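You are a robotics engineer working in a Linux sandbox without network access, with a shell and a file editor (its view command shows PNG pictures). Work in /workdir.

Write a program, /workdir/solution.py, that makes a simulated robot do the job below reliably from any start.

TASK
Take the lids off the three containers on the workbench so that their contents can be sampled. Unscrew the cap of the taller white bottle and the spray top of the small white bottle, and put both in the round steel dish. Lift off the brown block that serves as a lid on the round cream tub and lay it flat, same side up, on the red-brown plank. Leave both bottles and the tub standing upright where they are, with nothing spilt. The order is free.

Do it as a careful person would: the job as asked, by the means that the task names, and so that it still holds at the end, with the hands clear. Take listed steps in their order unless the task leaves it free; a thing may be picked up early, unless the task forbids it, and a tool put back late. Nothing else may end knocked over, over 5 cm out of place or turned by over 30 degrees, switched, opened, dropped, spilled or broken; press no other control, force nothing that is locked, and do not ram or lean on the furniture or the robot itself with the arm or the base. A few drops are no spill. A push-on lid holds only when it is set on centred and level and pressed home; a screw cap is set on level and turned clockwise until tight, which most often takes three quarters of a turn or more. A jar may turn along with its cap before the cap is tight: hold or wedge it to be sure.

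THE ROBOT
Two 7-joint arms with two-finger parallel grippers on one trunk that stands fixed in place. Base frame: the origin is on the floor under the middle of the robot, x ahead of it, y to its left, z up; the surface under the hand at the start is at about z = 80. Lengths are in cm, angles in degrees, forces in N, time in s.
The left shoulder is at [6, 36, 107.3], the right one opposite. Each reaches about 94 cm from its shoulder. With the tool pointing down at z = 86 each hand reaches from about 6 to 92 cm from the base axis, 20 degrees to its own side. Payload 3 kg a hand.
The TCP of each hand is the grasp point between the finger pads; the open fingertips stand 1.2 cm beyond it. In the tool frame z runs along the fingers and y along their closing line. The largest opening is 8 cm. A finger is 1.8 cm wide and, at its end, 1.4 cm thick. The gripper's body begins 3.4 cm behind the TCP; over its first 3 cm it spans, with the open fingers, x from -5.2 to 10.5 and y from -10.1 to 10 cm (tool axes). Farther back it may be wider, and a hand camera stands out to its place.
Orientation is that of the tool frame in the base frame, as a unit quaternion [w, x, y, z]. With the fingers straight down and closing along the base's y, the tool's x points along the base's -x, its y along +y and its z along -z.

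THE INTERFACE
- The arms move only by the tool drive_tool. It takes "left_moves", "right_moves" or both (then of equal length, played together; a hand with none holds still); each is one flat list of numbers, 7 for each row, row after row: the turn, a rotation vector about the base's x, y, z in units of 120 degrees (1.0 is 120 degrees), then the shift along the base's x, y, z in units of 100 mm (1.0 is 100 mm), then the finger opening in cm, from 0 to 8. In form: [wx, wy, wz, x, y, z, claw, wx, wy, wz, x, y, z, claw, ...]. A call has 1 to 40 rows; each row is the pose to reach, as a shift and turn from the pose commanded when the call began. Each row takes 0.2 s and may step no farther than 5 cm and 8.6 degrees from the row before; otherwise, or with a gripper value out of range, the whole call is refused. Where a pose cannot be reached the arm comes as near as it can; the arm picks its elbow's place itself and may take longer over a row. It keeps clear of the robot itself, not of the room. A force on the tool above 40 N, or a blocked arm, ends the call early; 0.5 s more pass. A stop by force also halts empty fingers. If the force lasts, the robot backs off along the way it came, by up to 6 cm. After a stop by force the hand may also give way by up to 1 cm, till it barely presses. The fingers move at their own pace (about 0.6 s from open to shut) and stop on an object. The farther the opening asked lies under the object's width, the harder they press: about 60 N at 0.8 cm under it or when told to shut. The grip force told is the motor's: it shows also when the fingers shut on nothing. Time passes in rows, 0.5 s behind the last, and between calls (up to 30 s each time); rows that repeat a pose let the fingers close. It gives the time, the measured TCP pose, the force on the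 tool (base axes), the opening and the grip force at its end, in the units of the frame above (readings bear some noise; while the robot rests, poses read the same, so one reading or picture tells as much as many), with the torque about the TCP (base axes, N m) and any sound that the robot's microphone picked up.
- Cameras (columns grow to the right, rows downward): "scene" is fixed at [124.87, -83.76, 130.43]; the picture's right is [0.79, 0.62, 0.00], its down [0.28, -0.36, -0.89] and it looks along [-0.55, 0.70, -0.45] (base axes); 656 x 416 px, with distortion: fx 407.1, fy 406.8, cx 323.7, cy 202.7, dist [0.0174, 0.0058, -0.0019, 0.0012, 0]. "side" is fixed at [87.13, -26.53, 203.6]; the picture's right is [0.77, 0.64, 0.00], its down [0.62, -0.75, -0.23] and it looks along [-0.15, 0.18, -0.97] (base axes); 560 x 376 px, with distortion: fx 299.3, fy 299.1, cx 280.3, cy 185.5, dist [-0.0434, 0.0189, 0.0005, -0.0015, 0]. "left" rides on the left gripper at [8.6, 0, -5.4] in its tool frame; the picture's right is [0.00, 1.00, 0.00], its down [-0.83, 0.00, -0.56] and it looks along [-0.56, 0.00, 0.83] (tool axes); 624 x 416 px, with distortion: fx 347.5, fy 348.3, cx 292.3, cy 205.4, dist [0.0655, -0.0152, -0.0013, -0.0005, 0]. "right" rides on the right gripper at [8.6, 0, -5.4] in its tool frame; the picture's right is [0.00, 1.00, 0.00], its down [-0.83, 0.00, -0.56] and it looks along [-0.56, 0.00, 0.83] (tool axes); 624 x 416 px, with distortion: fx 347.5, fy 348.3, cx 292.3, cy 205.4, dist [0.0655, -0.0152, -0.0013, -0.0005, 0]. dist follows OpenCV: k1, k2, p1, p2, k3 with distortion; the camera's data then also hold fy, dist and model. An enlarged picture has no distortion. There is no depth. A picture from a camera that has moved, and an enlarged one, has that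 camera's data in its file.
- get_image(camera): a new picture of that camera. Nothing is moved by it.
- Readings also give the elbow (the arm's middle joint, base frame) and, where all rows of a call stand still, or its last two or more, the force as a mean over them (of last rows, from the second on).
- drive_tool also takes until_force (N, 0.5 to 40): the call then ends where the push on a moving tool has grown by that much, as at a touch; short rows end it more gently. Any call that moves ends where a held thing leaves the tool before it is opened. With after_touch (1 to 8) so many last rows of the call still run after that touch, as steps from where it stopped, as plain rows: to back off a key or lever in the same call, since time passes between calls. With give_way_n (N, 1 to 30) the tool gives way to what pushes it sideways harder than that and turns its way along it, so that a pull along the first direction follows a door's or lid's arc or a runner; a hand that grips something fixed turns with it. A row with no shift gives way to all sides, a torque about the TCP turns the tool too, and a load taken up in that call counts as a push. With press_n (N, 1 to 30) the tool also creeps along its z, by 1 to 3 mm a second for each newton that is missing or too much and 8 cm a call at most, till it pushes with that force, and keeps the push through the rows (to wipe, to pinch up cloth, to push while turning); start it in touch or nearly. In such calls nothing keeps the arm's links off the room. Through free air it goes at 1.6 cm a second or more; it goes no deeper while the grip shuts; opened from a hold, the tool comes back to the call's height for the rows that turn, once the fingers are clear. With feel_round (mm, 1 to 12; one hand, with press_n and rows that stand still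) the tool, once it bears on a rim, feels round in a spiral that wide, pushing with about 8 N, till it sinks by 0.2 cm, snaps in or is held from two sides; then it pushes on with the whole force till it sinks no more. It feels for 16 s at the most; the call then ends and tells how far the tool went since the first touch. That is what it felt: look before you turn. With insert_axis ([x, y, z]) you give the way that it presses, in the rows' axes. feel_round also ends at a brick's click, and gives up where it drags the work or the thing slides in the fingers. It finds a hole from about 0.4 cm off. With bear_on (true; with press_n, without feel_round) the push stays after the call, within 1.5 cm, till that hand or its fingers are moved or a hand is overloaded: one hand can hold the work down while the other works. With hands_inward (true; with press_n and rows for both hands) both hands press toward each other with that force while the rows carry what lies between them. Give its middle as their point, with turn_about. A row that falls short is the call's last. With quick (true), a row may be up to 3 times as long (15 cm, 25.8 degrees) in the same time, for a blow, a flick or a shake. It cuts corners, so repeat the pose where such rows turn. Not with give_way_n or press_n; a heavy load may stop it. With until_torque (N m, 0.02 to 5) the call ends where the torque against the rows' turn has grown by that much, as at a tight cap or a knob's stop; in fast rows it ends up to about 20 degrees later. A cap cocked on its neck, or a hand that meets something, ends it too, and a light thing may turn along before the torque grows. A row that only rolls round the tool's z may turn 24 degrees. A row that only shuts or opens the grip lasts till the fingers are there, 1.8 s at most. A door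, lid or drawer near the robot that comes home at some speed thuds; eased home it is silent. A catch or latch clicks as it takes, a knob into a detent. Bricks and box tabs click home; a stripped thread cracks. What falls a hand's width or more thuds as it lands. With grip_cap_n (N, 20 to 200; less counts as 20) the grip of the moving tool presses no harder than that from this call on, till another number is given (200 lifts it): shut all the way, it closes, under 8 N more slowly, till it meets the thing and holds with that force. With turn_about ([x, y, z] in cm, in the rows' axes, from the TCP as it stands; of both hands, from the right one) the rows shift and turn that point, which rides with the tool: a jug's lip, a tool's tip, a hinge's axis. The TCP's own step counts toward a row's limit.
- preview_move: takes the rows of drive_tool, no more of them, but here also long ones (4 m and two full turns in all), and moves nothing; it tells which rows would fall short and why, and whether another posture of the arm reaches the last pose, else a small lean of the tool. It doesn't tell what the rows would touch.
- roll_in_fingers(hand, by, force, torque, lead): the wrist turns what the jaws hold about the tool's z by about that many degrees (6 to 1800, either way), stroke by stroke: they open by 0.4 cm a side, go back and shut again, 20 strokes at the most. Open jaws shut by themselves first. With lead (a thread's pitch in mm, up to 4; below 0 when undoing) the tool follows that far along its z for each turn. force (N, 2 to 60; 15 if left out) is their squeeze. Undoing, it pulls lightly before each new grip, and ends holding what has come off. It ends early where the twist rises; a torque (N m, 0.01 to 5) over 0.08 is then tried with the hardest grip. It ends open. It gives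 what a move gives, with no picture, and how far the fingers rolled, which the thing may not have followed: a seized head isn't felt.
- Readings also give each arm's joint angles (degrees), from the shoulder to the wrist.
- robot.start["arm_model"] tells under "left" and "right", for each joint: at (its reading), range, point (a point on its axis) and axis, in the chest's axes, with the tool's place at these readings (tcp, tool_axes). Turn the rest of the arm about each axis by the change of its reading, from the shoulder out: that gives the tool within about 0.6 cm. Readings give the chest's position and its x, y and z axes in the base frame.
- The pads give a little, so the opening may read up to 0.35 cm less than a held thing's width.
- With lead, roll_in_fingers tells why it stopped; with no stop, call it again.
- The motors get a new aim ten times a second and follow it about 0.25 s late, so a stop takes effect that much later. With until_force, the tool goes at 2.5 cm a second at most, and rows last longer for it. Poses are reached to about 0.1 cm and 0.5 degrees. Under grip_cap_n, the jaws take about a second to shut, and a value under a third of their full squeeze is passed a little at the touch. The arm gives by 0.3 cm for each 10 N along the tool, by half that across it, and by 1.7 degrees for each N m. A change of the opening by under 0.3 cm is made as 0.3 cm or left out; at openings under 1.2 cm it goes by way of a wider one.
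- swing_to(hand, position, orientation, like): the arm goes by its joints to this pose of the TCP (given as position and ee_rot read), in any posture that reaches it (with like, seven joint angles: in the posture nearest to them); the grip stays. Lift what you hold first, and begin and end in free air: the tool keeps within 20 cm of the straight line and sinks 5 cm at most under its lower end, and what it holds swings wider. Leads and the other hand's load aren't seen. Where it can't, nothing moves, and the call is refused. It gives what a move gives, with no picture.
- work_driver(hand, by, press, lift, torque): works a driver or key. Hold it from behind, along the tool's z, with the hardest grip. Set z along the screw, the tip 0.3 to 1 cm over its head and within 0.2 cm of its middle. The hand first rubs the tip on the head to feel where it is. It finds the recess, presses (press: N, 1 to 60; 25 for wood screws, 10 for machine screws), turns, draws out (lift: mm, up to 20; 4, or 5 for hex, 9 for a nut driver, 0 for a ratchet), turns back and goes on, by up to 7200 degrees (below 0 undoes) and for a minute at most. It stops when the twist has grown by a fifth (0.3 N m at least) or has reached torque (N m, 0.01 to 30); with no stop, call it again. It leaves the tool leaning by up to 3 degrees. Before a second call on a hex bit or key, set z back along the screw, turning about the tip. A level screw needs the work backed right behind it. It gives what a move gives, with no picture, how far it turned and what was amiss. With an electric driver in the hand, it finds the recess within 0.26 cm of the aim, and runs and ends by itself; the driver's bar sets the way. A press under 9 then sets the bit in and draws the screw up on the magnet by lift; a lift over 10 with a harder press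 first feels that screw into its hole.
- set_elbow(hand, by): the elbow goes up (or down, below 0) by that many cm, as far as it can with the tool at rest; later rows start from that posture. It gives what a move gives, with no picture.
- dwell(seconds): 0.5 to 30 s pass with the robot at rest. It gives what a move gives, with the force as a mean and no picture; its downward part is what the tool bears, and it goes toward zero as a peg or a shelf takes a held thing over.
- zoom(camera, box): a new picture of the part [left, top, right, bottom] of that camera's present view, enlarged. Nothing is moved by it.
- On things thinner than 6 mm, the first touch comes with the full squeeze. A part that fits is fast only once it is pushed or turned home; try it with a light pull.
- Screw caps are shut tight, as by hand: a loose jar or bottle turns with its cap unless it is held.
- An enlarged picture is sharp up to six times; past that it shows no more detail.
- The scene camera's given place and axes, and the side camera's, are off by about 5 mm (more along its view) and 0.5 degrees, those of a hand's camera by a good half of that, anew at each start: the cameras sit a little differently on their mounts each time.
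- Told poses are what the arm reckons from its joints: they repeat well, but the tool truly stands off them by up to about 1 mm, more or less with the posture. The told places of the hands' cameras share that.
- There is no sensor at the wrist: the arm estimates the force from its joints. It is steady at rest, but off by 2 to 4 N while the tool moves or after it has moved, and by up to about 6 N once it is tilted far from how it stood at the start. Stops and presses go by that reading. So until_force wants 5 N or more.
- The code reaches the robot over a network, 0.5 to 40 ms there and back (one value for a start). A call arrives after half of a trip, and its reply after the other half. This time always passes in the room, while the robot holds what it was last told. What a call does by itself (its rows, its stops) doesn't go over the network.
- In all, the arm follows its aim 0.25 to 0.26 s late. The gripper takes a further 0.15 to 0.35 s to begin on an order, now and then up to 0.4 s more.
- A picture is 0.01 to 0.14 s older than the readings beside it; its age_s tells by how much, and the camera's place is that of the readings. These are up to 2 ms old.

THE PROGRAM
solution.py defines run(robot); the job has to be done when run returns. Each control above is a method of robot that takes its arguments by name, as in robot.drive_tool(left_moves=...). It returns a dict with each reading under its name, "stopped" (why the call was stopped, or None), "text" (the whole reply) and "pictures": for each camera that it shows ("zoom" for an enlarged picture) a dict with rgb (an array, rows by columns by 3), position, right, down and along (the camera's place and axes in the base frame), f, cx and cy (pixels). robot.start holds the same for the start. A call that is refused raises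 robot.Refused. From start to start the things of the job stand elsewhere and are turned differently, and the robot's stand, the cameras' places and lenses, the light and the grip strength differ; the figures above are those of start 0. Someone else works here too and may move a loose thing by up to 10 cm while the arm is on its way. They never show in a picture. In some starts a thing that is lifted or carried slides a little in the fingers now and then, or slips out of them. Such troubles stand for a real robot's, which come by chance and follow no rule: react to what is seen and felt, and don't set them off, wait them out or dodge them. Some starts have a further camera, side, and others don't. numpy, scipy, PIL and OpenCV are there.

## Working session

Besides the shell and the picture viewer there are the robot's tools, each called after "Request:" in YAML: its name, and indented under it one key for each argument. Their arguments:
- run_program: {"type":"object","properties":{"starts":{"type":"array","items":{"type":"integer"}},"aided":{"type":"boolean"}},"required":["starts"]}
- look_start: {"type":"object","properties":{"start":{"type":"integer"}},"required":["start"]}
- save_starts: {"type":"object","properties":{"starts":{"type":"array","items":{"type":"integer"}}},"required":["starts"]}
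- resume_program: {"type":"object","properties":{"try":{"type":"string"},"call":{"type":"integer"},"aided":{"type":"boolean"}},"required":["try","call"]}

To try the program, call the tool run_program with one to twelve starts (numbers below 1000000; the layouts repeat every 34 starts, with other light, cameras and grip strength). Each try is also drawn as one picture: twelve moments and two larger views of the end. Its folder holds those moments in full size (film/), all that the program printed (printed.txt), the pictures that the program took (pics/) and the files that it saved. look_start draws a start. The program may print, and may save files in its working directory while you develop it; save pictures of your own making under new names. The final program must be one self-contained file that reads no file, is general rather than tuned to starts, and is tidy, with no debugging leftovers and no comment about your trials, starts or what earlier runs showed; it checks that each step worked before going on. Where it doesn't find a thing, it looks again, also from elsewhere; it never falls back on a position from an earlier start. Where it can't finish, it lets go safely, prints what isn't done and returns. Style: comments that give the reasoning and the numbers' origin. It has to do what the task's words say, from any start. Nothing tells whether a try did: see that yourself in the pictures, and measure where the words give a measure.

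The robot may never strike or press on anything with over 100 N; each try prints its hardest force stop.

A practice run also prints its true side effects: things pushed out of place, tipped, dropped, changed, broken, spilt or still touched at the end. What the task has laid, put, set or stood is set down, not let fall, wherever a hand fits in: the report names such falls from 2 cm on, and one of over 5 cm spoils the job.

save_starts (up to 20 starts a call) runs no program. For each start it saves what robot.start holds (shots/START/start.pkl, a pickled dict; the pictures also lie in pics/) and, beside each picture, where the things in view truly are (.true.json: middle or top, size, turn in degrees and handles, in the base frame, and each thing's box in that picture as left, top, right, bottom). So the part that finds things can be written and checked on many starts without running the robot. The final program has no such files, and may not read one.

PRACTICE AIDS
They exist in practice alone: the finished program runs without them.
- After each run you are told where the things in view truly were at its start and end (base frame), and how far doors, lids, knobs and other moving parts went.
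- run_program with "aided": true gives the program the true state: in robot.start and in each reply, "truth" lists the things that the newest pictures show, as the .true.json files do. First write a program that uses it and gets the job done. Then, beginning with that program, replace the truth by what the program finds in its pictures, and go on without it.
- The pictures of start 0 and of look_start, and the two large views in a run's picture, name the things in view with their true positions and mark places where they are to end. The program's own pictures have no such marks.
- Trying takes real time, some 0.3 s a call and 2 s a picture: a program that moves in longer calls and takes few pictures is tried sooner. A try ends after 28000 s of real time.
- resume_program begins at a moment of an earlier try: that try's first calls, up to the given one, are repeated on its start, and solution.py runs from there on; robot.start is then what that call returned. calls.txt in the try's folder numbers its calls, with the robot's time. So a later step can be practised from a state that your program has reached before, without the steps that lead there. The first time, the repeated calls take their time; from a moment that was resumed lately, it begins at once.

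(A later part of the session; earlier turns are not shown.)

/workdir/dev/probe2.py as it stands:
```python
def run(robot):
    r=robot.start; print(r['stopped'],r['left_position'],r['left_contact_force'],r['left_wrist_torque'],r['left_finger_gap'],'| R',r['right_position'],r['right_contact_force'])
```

Request:
resume_program:
  try: "085_start1139"
  call: 184

```text
start 1139: the program ran to its end; ended at 269 s after 0 calls; force stops 1, the hardest at 40 N; side effects: spray bottle is still touched; spray bottle/cap is still touched; picture: runs/089_start1139/film.png
truly, at the start (base frame, cm): refill bottle middle [65.2, 21.1, 87.4], turned 112.0 degrees; steel parts dish middle [71.4, 33.9, 81.9], turned -89.0 degrees; small spray bottle middle [55.7, 26.3, 85.1], turned -27.0 degrees; sanding block middle [68.0, -5.0, 90.0], turned 90.0 degrees; hardwood plank middle [76.0, -30.8, 80.9], turned 4.0 degrees; spray button middle [55.7, 26.3, 91.5], slid to -0.0 (shut 0.0, open 0.4); sprayer collar middle [55.7, 26.3, 89.8], turned -27.0 degrees; bottle cap middle [65.2, 21.1, 94.3], turned 112.0 degrees; screw tub middle [68.0, -5.0, 84.3], turned 90.0 degrees
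truly, at the end (base frame, cm): refill bottle middle [65.3, 21.0, 87.4], turned 113.0 degrees; steel parts dish middle [71.4, 33.9, 81.9], turned -89.0 degrees; small spray bottle middle [55.6, 26.3, 85.1], turned -26.0 degrees; sanding block middle [76.0, -30.8, 83.3], turned 4.0 degrees; hardwood plank middle [76.0, -30.8, 80.9], turned 4.0 degrees; sprayer collar middle [69.6, 33.5, 86.7], turned -87.0 degrees; spray button middle [69.0, 33.4, 88.3], slid to -0.0 (shut 0.0, open 0.4); bottle cap middle [72.8, 34.8, 81.2], turned 107.0 degrees; screw tub middle [68.0, -5.0, 84.3], turned 90.0 degrees; sanding pad middle [102.3, 20.0, 81.7], turned 90.0 degrees; drill shaving middle [98.4, 56.3, 80.4], turned -176.0 degrees; plastic chip middle [106.9, 24.1, 80.1], turned 125.0 degrees; edge band strip middle [102.0, 11.9, 80.6], turned 127.0 degrees; aluminium door track middle [93.0, 65.4, 80.8], turned -119.0 degrees
truly, parts that move: spray button slides from 0 (shut) to 4 (open) mm: -0 at the start, -0 to -0 on the way, -0 at the end
None [69.53, 33.42, 86.96] [0.5, 2.7, 0.6] [-0.4, 0.25, 0.05] 2.3 | R [55.56, 26.32, 85.91] [2.7, -0.6, -1.3]
```

Request:
resume_program:
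  try: "085_start1141"
  call: 103

```text
start 1141: the program ran to its end; ended at 169 s after 0 calls; force stops 0; side effects: refill bottle is still touched; refill bottle/cap is still touched; picture: runs/090_start1141/film.png
truly, at the start (base frame, cm): refill bottle middle [65.9, 17.6, 87.4], turned -9.0 degrees; steel parts dish middle [59.4, 60.7, 81.9], turned 111.0 degrees; small spray bottle middle [68.8, 29.6, 85.1], turned -76.0 degrees; sanding block middle [73.0, 0.0, 90.0], turned 90.0 degrees; hardwood plank middle [79.3, -21.9, 80.9], turned -4.0 degrees; bottle cap middle [65.9, 17.6, 94.3], turned -9.0 degrees; spray button middle [68.8, 29.6, 91.5], slid to -0.0 (shut 0.0, open 0.4); sprayer collar middle [68.8, 29.6, 89.8], turned -76.0 degrees; screw tub middle [73.0, 0.0, 84.3], turned 90.0 degrees
truly, at the end (base frame, cm): refill bottle middle [65.9, 17.6, 87.4], turned -10.0 degrees; steel parts dish middle [59.4, 60.7, 81.9], turned 111.0 degrees; small spray bottle middle [68.8, 29.6, 85.1], turned -76.0 degrees; sanding block middle [79.3, -21.9, 83.3], turned 176.0 degrees; hardwood plank middle [79.3, -21.9, 80.9], turned -4.0 degrees; bottle cap middle [60.4, 61.9, 81.6], turned -11.0 degrees; sprayer collar middle [68.8, 29.6, 89.8], turned -76.0 degrees; spray button middle [68.8, 29.6, 91.5], slid to -0.0 (shut 0.0, open 0.4); screw tub middle [73.0, 0.0, 84.3], turned 90.0 degrees; aluminium door track middle [98.0, 70.4, 80.8], turned -119.0 degrees; cordless blower middle [88.3, 86.1, 89.9], turned 85.0 degrees; edge band strip middle [107.0, 16.9, 80.6], turned 127.0 degrees; sanding pad middle [107.3, 25.0, 81.7], turned 90.0 degrees; drill shaving middle [103.4, 61.3, 80.4], turned -176.0 degrees
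truly, parts that move: spray button slides from 0 (shut) to 4 (open) mm: -0 at the start, -0 to -0 on the way, -0 at the end
None [60.4, 61.97, 81.74] [0.2, -0.1, 0.3] [-0.03, -0.03, 0.02] 2.75 | R [66.04, 17.57, 85.91] [2.2, -0.4, -1.7]
```

```bash
cd /workdir && cp dev/final_e.py solution.py && cmp solution.py dev/final_e.py && echo restored
```

```text
restored
```

```bash
cd /workdir; cp dev/probe2.py solution.py
```

```text
(no output)
```

Request:
resume_program:
  try: "085_start1139"
  call: 155

```text
start 1139: the program ran to its end; ended at 226 s after 0 calls; force stops 0; side effects: spray bottle is still touched; spray bottle/cap is still touched; picture: runs/091_start1139/film.png
truly, at the start (base frame, cm): refill bottle middle [65.2, 21.1, 87.4], turned 112.0 degrees; steel parts dish middle [71.4, 33.9, 81.9], turned -89.0 degrees; small spray bottle middle [55.7, 26.3, 85.1], turned -27.0 degrees; sanding block middle [68.0, -5.0, 90.0], turned 90.0 degrees; hardwood plank middle [76.0, -30.8, 80.9], turned 4.0 degrees; spray button middle [55.7, 26.3, 91.5], slid to -0.0 (shut 0.0, open 0.4); sprayer collar middle [55.7, 26.3, 89.8], turned -27.0 degrees; bottle cap middle [65.2, 21.1, 94.3], turned 112.0 degrees; screw tub middle [68.0, -5.0, 84.3], turned 90.0 degrees
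truly, at the end (base frame, cm): refill bottle middle [65.3, 21.0, 87.4], turned 113.0 degrees; steel parts dish middle [71.4, 33.9, 81.9], turned -89.0 degrees; small spray bottle middle [55.7, 26.4, 85.1], turned -27.0 degrees; sanding block middle [76.0, -30.8, 83.3], turned 4.0 degrees; hardwood plank middle [76.0, -30.8, 80.9], turned 4.0 degrees; sprayer collar middle [55.7, 26.4, 89.8], turned -27.0 degrees; spray button middle [55.7, 26.4, 91.5], slid to -0.0 (shut 0.0, open 0.4); bottle cap middle [72.8, 34.8, 81.2], turned 107.0 degrees; screw tub middle [68.0, -5.0, 84.3], turned 90.0 degrees
truly, parts that move: spray button slides from 0 (shut) to 4 (open) mm: -0 at the start, -0 to -0 on the way, -0 at the end
None [55.69, 26.25, 90.09] [2.1, -1.0, 4.9] [-0.17, 0.48, 0.0] 2.32 | R [55.64, 26.37, 85.94] [1.4, -0.5, -0.9]
```

Request:
resume_program:
  try: "085_start1141"
  call: 156

```text
start 1141: the program ran to its end; ended at 234 s after 0 calls; force stops 0; side effects: spray bottle is still touched; picture: runs/092_start1141/film.png
truly, at the start (base frame, cm): refill bottle middle [65.9, 17.6, 87.4], turned -9.0 degrees; steel parts dish middle [59.4, 60.7, 81.9], turned 111.0 degrees; small spray bottle middle [68.8, 29.6, 85.1], turned -76.0 degrees; sanding block middle [73.0, 0.0, 90.0], turned 90.0 degrees; hardwood plank middle [79.3, -21.9, 80.9], turned -4.0 degrees; bottle cap middle [65.9, 17.6, 94.3], turned -9.0 degrees; spray button middle [68.8, 29.6, 91.5], slid to -0.0 (shut 0.0, open 0.4); sprayer collar middle [68.8, 29.6, 89.8], turned -76.0 degrees; screw tub middle [73.0, 0.0, 84.3], turned 90.0 degrees
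truly, at the end (base frame, cm): refill bottle middle [65.9, 17.6, 87.4], turned -10.0 degrees; steel parts dish middle [59.4, 60.7, 81.9], turned 111.0 degrees; small spray bottle middle [62.7, 33.2, 85.1], turned -71.0 degrees; sanding block middle [79.3, -21.9, 83.3], turned 176.0 degrees; hardwood plank middle [79.3, -21.9, 80.9], turned -4.0 degrees; sprayer collar middle [62.7, 33.2, 89.8], turned -71.0 degrees; spray button middle [62.7, 33.2, 91.5], slid to -0.0 (shut 0.0, open 0.4); bottle cap middle [60.4, 61.9, 81.2], turned -11.0 degrees; screw tub middle [73.0, 0.0, 84.3], turned 90.0 degrees
truly, parts that move: spray button slides from 0 (shut) to 4 (open) mm: -0 at the start, -0 to -0 on the way, -0 at the end
None [62.67, 48.23, 110.01] [-0.4, -0.7, -1.4] [0.05, -0.18, 0.12] 3.28 | R [62.83, 33.19, 85.93] [2.3, -0.3, -1.0]
```

```bash
cd /workdir && cp dev/final_e.py solution.py && cmp solution.py dev/final_e.py && echo restored
```

```text
restored
```

```bash
cd /workdir; cat > dev/probe8.py <<'E'
import numpy as np
def run(robot):
    r=robot.start
    def show(tag,r):
        print(tag,r['stopped'],'L',r['left_position'],r['left_contact_force'],r['left_wrist_torque'],r['left_finger_gap'],'R',r['right_position'],r['right_contact_force'],r['right_wrist_torque'],r['right_finger_gap'],r['t'])
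    show('start',r)
    stroke=60 if r['left_position'][0]<58 else 90
    pitch=.4*stroke/360
    shares=np.linspace(0,1,int(stroke/7.5)+1)[1:]
    rows=[[0,0,s*stroke/120,0,0,(pitch+.25)*min(1,.4+s)/10,0] for s in shares]
    r=robot.drive_tool(left_moves=np.ravel(rows).tolist(),until_torque=.6); show('stroke',r); print(r['text'][:400])
E
cp dev/probe8.py solution.py
```

```text
(no output)
```

Request:
resume_program:
  try: "085_start1139"
  call: 161

```text
start 1139: the program ran to its end; ended at 236 s after 1 calls; force stops 1, the hardest at 40 N; side effects: spray bottle is still touched; spray bottle/cap is still touched; picture: runs/093_start1139/film.png
truly, at the start (base frame, cm): refill bottle middle [65.2, 21.1, 87.4], turned 112.0 degrees; steel parts dish middle [71.4, 33.9, 81.9], turned -89.0 degrees; small spray bottle middle [55.7, 26.3, 85.1], turned -27.0 degrees; sanding block middle [68.0, -5.0, 90.0], turned 90.0 degrees; hardwood plank middle [76.0, -30.8, 80.9], turned 4.0 degrees; spray button middle [55.7, 26.3, 91.5], slid to -0.0 (shut 0.0, open 0.4); sprayer collar middle [55.7, 26.3, 89.8], turned -27.0 degrees; bottle cap middle [65.2, 21.1, 94.3], turned 112.0 degrees; screw tub middle [68.0, -5.0, 84.3], turned 90.0 degrees
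truly, at the end (base frame, cm): refill bottle middle [65.3, 21.0, 87.4], turned 113.0 degrees; steel parts dish middle [71.4, 33.9, 81.9], turned -89.0 degrees; small spray bottle middle [55.7, 26.3, 85.2], turned -26.0 degrees; sanding block middle [76.0, -30.8, 83.3], turned 4.0 degrees; hardwood plank middle [76.0, -30.8, 80.9], turned 4.0 degrees; sprayer collar middle [55.7, 26.3, 90.0], turned 91.0 degrees; spray button middle [55.7, 26.3, 91.7], slid to -0.0 (shut 0.0, open 0.4); bottle cap middle [72.8, 34.8, 81.2], turned 107.0 degrees; screw tub middle [68.0, -5.0, 84.3], turned 90.0 degrees
truly, parts that move: spray button slides from 0 (shut) to 4 (open) mm: -0 at the start, -0 to -0 on the way, -0 at the end
start None L [55.64, 26.24, 90.16] [1.0, 0.1, 0.7] [-0.28, 0.39, 0.15] 2.3 R [55.61, 26.33, 85.94] [3.5, -1.3, -0.7] [-0.04, -0.08, 0.55] 3.67 233.4
stroke None L [55.63, 26.27, 90.3] [1.3, -2.7, -2.9] [0.08, 0.41, -0.07] 2.3 R [55.59, 26.34, 86.02] [2.7, -0.1, 2.1] [0.0, -0.18, 0.57] 3.67 236.4
t: 236.4
left_position: [55.63, 26.27, 90.3]
left_ee_rot: [-0.189, -0.128, 0.973, -0.024]
left_contact_force: [1.3, -2.7, -2.9]
left_wrist_torque: [0.08, 0.41, -0.07]
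left_finger_gap: 2.3
left_finger_force: 60.3
left_joint angles: [14.9, 17.3, -6.7, 119.6, 11.5, 64.2, 16.1]
left_elbow: [22.88, 32.48, 135.01]
right_position: [55.59, 26.34, 86.02]
right_ee_rot: [-0.001, 0.707, 0.0, 0.708]
right_cont
```

Request:
resume_program:
  try: "085_start1141"
  call: 170

```text
start 1141: the program ran to its end; ended at 259 s after 1 calls; force stops 0; side effects: spray bottle is still touched; spray bottle/cap is still touched; picture: runs/094_start1141/film.png
truly, at the start (base frame, cm): refill bottle middle [65.9, 17.6, 87.4], turned -9.0 degrees; steel parts dish middle [59.4, 60.7, 81.9], turned 111.0 degrees; small spray bottle middle [68.8, 29.6, 85.1], turned -76.0 degrees; sanding block middle [73.0, 0.0, 90.0], turned 90.0 degrees; hardwood plank middle [79.3, -21.9, 80.9], turned -4.0 degrees; bottle cap middle [65.9, 17.6, 94.3], turned -9.0 degrees; spray button middle [68.8, 29.6, 91.5], slid to -0.0 (shut 0.0, open 0.4); sprayer collar middle [68.8, 29.6, 89.8], turned -76.0 degrees; screw tub middle [73.0, 0.0, 84.3], turned 90.0 degrees
truly, at the end (base frame, cm): refill bottle middle [65.9, 17.6, 87.4], turned -10.0 degrees; steel parts dish middle [59.4, 60.7, 81.9], turned 111.0 degrees; small spray bottle middle [62.8, 33.1, 85.1], turned -71.0 degrees; sanding block middle [79.3, -21.9, 83.3], turned 176.0 degrees; hardwood plank middle [79.3, -21.9, 80.9], turned -4.0 degrees; sprayer collar middle [62.8, 33.1, 90.0], turned 109.0 degrees; spray button middle [62.8, 33.2, 91.7], slid to -0.0 (shut 0.0, open 0.4); bottle cap middle [60.4, 61.9, 81.2], turned -11.0 degrees; screw tub middle [73.0, 0.0, 84.3], turned 90.0 degrees
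truly, parts that move: spray button slides from 0 (shut) to 4 (open) mm: -0 at the start, -0 to -0 on the way, -0 at the end
start None L [62.82, 33.13, 90.16] [-2.1, 0.8, 6.0] [-0.04, -0.06, 0.04] 2.32 R [62.85, 33.15, 85.93] [3.8, 0.0, -0.9] [0.09, -0.05, 0.11] 3.7 255.7
stroke None L [62.78, 33.17, 90.26] [-1.1, 1.3, 0.8] [-0.05, -0.24, -0.15] 2.3 R [62.85, 33.17, 85.93] [4.1, -1.9, -1.5] [-0.02, -0.18, 0.33] 3.7 259.4
t: 259.4
left_position: [62.78, 33.17, 90.26]
left_ee_rot: [-0.153, -0.6, 0.777, -0.117]
left_contact_force: [-1.1, 1.3, 0.8]
left_wrist_torque: [-0.05, -0.24, -0.15]
left_finger_gap: 2.3
left_finger_force: 61.2
left_joint angles: [-1.9, 20.3, -0.4, 117.2, 27.2, 52.7, 54.5]
left_elbow: [24.7, 36.71, 134.1]
right_position: [62.85, 33.17, 85.93]
right_ee_rot: [-0.181, 0.684, 0.181, 0.684]
right_cont
```

```bash
cd /workdir && cp dev/final_e.py solution.py && cmp solution.py dev/final_e.py && echo restored
```

```text
restored
```

```bash
cd /workdir && cp dev/probe2.py solution.py
```

```text
(no output)
```

Request:
resume_program:
  try: "085_start1139"
  call: 161

```text
start 1139: the program ran to its end; ended at 233 s after 0 calls; force stops 0; side effects: spray bottle is still touched; spray bottle/cap is still touched; picture: runs/095_start1139/film.png
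truly, at the start (base frame, cm): refill bottle middle [65.2, 21.1, 87.4], turned 112.0 degrees; steel parts dish middle [71.4, 33.9, 81.9], turned -89.0 degrees; small spray bottle middle [55.7, 26.3, 85.1], turned -27.0 degrees; sanding block middle [68.0, -5.0, 90.0], turned 90.0 degrees; hardwood plank middle [76.0, -30.8, 80.9], turned 4.0 degrees; spray button middle [55.7, 26.3, 91.5], slid to -0.0 (shut 0.0, open 0.4); sprayer collar middle [55.7, 26.3, 89.8], turned -27.0 degrees; bottle cap middle [65.2, 21.1, 94.3], turned 112.0 degrees; screw tub middle [68.0, -5.0, 84.3], turned 90.0 degrees
truly, at the end (base frame, cm): refill bottle middle [65.3, 21.0, 87.4], turned 113.0 degrees; steel parts dish middle [71.4, 33.9, 81.9], turned -89.0 degrees; small spray bottle middle [55.6, 26.3, 85.1], turned -26.0 degrees; sanding block middle [76.0, -30.8, 83.3], turned 4.0 degrees; hardwood plank middle [76.0, -30.8, 80.9], turned 4.0 degrees; sprayer collar middle [55.7, 26.3, 89.9], turned 31.0 degrees; spray button middle [55.7, 26.3, 91.6], slid to -0.0 (shut 0.0, open 0.4); bottle cap middle [72.8, 34.8, 81.2], turned 107.0 degrees; screw tub middle [68.0, -5.0, 84.3], turned 90.0 degrees
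truly, parts that move: spray button slides from 0 (shut) to 4 (open) mm: -0 at the start, -0 to -0 on the way, -0 at the end
None [55.64, 26.24, 90.16] [1.0, 0.1, 0.7] [-0.28, 0.39, 0.15] 2.3 | R [55.61, 26.33, 85.94] [3.5, -1.3, -0.7]
```

```bash
cd /workdir && sed -i "s/print(r\['text'\]\[:400\])/print([l for l in r['text'].splitlines() if not l.startswith(('left_','right_','chest','t:'))])/" dev/probe8.py && cp dev/probe8.py solution.py
```

```text
(no output)
```

Request:
resume_program:
  try: "085_start1139"
  call: 161

```text
start 1139: the program ran to its end; ended at 236 s after 1 calls; force stops 0; side effects: spray bottle is still touched; spray bottle/cap is still touched; picture: runs/096_start1139/film.png
truly, at the start (base frame, cm): refill bottle middle [65.2, 21.1, 87.4], turned 112.0 degrees; steel parts dish middle [71.4, 33.9, 81.9], turned -89.0 degrees; small spray bottle middle [55.7, 26.3, 85.1], turned -27.0 degrees; sanding block middle [68.0, -5.0, 90.0], turned 90.0 degrees; hardwood plank middle [76.0, -30.8, 80.9], turned 4.0 degrees; spray button middle [55.7, 26.3, 91.5], slid to -0.0 (shut 0.0, open 0.4); sprayer collar middle [55.7, 26.3, 89.8], turned -27.0 degrees; bottle cap middle [65.2, 21.1, 94.3], turned 112.0 degrees; screw tub middle [68.0, -5.0, 84.3], turned 90.0 degrees
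truly, at the end (base frame, cm): refill bottle middle [65.3, 21.0, 87.4], turned 113.0 degrees; steel parts dish middle [71.4, 33.9, 81.9], turned -89.0 degrees; small spray bottle middle [55.7, 26.3, 85.2], turned -26.0 degrees; sanding block middle [76.0, -30.8, 83.3], turned 4.0 degrees; hardwood plank middle [76.0, -30.8, 80.9], turned 4.0 degrees; sprayer collar middle [55.7, 26.3, 90.0], turned 91.0 degrees; spray button middle [55.7, 26.3, 91.7], slid to -0.0 (shut 0.0, open 0.4); bottle cap middle [72.8, 34.8, 81.2], turned 107.0 degrees; screw tub middle [68.0, -5.0, 84.3], turned 90.0 degrees
truly, parts that move: spray button slides from 0 (shut) to 4 (open) mm: -0 at the start, -0 to -0 on the way, -0 at the end
start None L [55.64, 26.24, 90.16] [1.0, 0.1, 0.7] [-0.28, 0.39, 0.15] 2.3 R [55.61, 26.33, 85.94] [3.5, -1.3, -0.7] [-0.04, -0.08, 0.55] 3.67 233.4
stroke None L [55.63, 26.27, 90.3] [1.3, -2.7, -2.9] [0.08, 0.41, -0.07] 2.3 R [55.59, 26.34, 86.02] [2.7, -0.1, 2.1] [0.0, -0.18, 0.57] 3.67 236.4
["left joints allow a turn about the tool's z of: [230.0, -110.0]", 'stops so far: 1, the hardest at 40 N']
```

```bash
cd /workdir && cp dev/final_e.py solution.py && cmp solution.py dev/final_e.py && echo restored
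```

```text
restored
```

```bash
cd /workdir; cmp solution.py dev/final_e.py && echo final_in_place
```

```text
final_in_place
```

Request:
run_program:
  starts: [1147]

```text
start 1147: the program ran to its end; ended at 295 s after 204 calls; force stops 0; side effects: none; picture: runs/097_start1147/film.png
truly, at the start (base frame, cm): refill bottle middle [55.6, 12.5, 87.4], turned 31.0 degrees; steel parts dish middle [60.9, 55.2, 81.9], turned -160.0 degrees; small spray bottle middle [62.8, 27.2, 85.1], turned -28.0 degrees; sanding block middle [73.0, -5.0, 90.0], turned 90.0 degrees; hardwood plank middle [69.2, -32.8, 80.9], turned -36.0 degrees; spray button middle [62.8, 27.2, 91.5], slid to -0.0 (shut 0.0, open 0.4); sprayer collar middle [62.8, 27.2, 89.8], turned -28.0 degrees; bottle cap middle [55.6, 12.5, 94.3], turned 31.0 degrees; screw tub middle [73.0, -5.0, 84.3], turned 90.0 degrees
truly, at the end (base frame, cm): refill bottle middle [55.5, 12.3, 87.4], turned 30.0 degrees; steel parts dish middle [60.9, 55.2, 81.9], turned -160.0 degrees; small spray bottle middle [62.8, 27.1, 85.1], turned -27.0 degrees; sanding block middle [69.4, -32.7, 83.3], turned 143.0 degrees; hardwood plank middle [69.2, -32.8, 80.9], turned -36.0 degrees; spray button middle [60.1, 54.4, 82.8], slid to -0.0 (shut 0.0, open 0.4); sprayer collar middle [60.1, 54.4, 81.1], turned -30.0 degrees; bottle cap middle [62.2, 55.9, 81.2], turned -58.0 degrees
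truly, parts that move: spray button slides from 0 (shut) to 4 (open) mm: -0 at the start, -0 to -0 on the way, -0 at the end; blower trigger slides from 0 (shut) to 7 (open) mm: -0 at the start, -0 to -0 on the way, -0 at the end
```

View /workdir/runs/097_start1147/film.png

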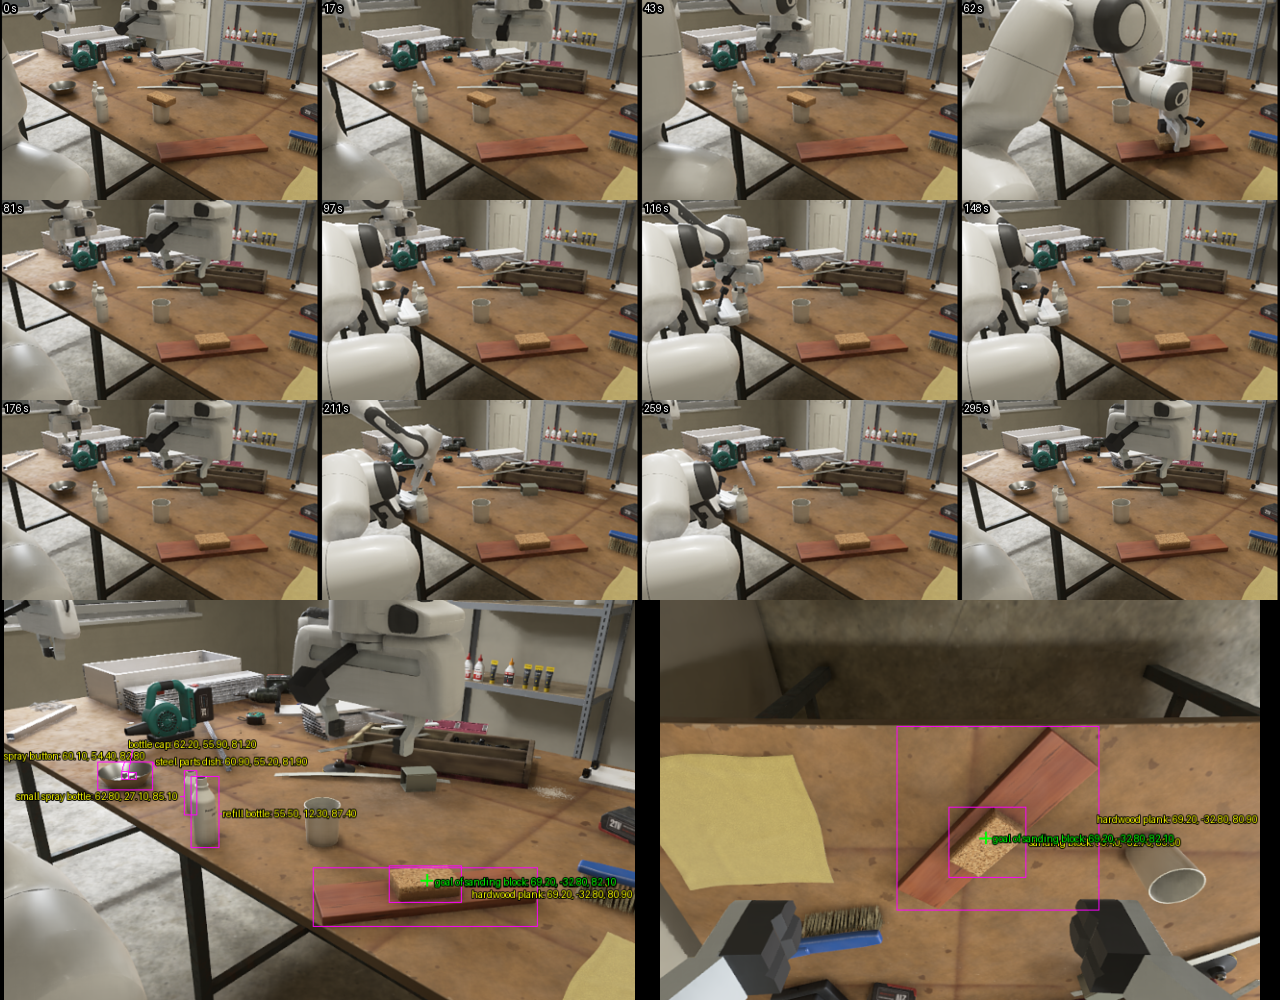

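```bash
cd /workdir; cmp solution.py dev/final_e.py && echo final_in_place; cat runs/097_start1147/printed.txt
```

```text
final_in_place
```

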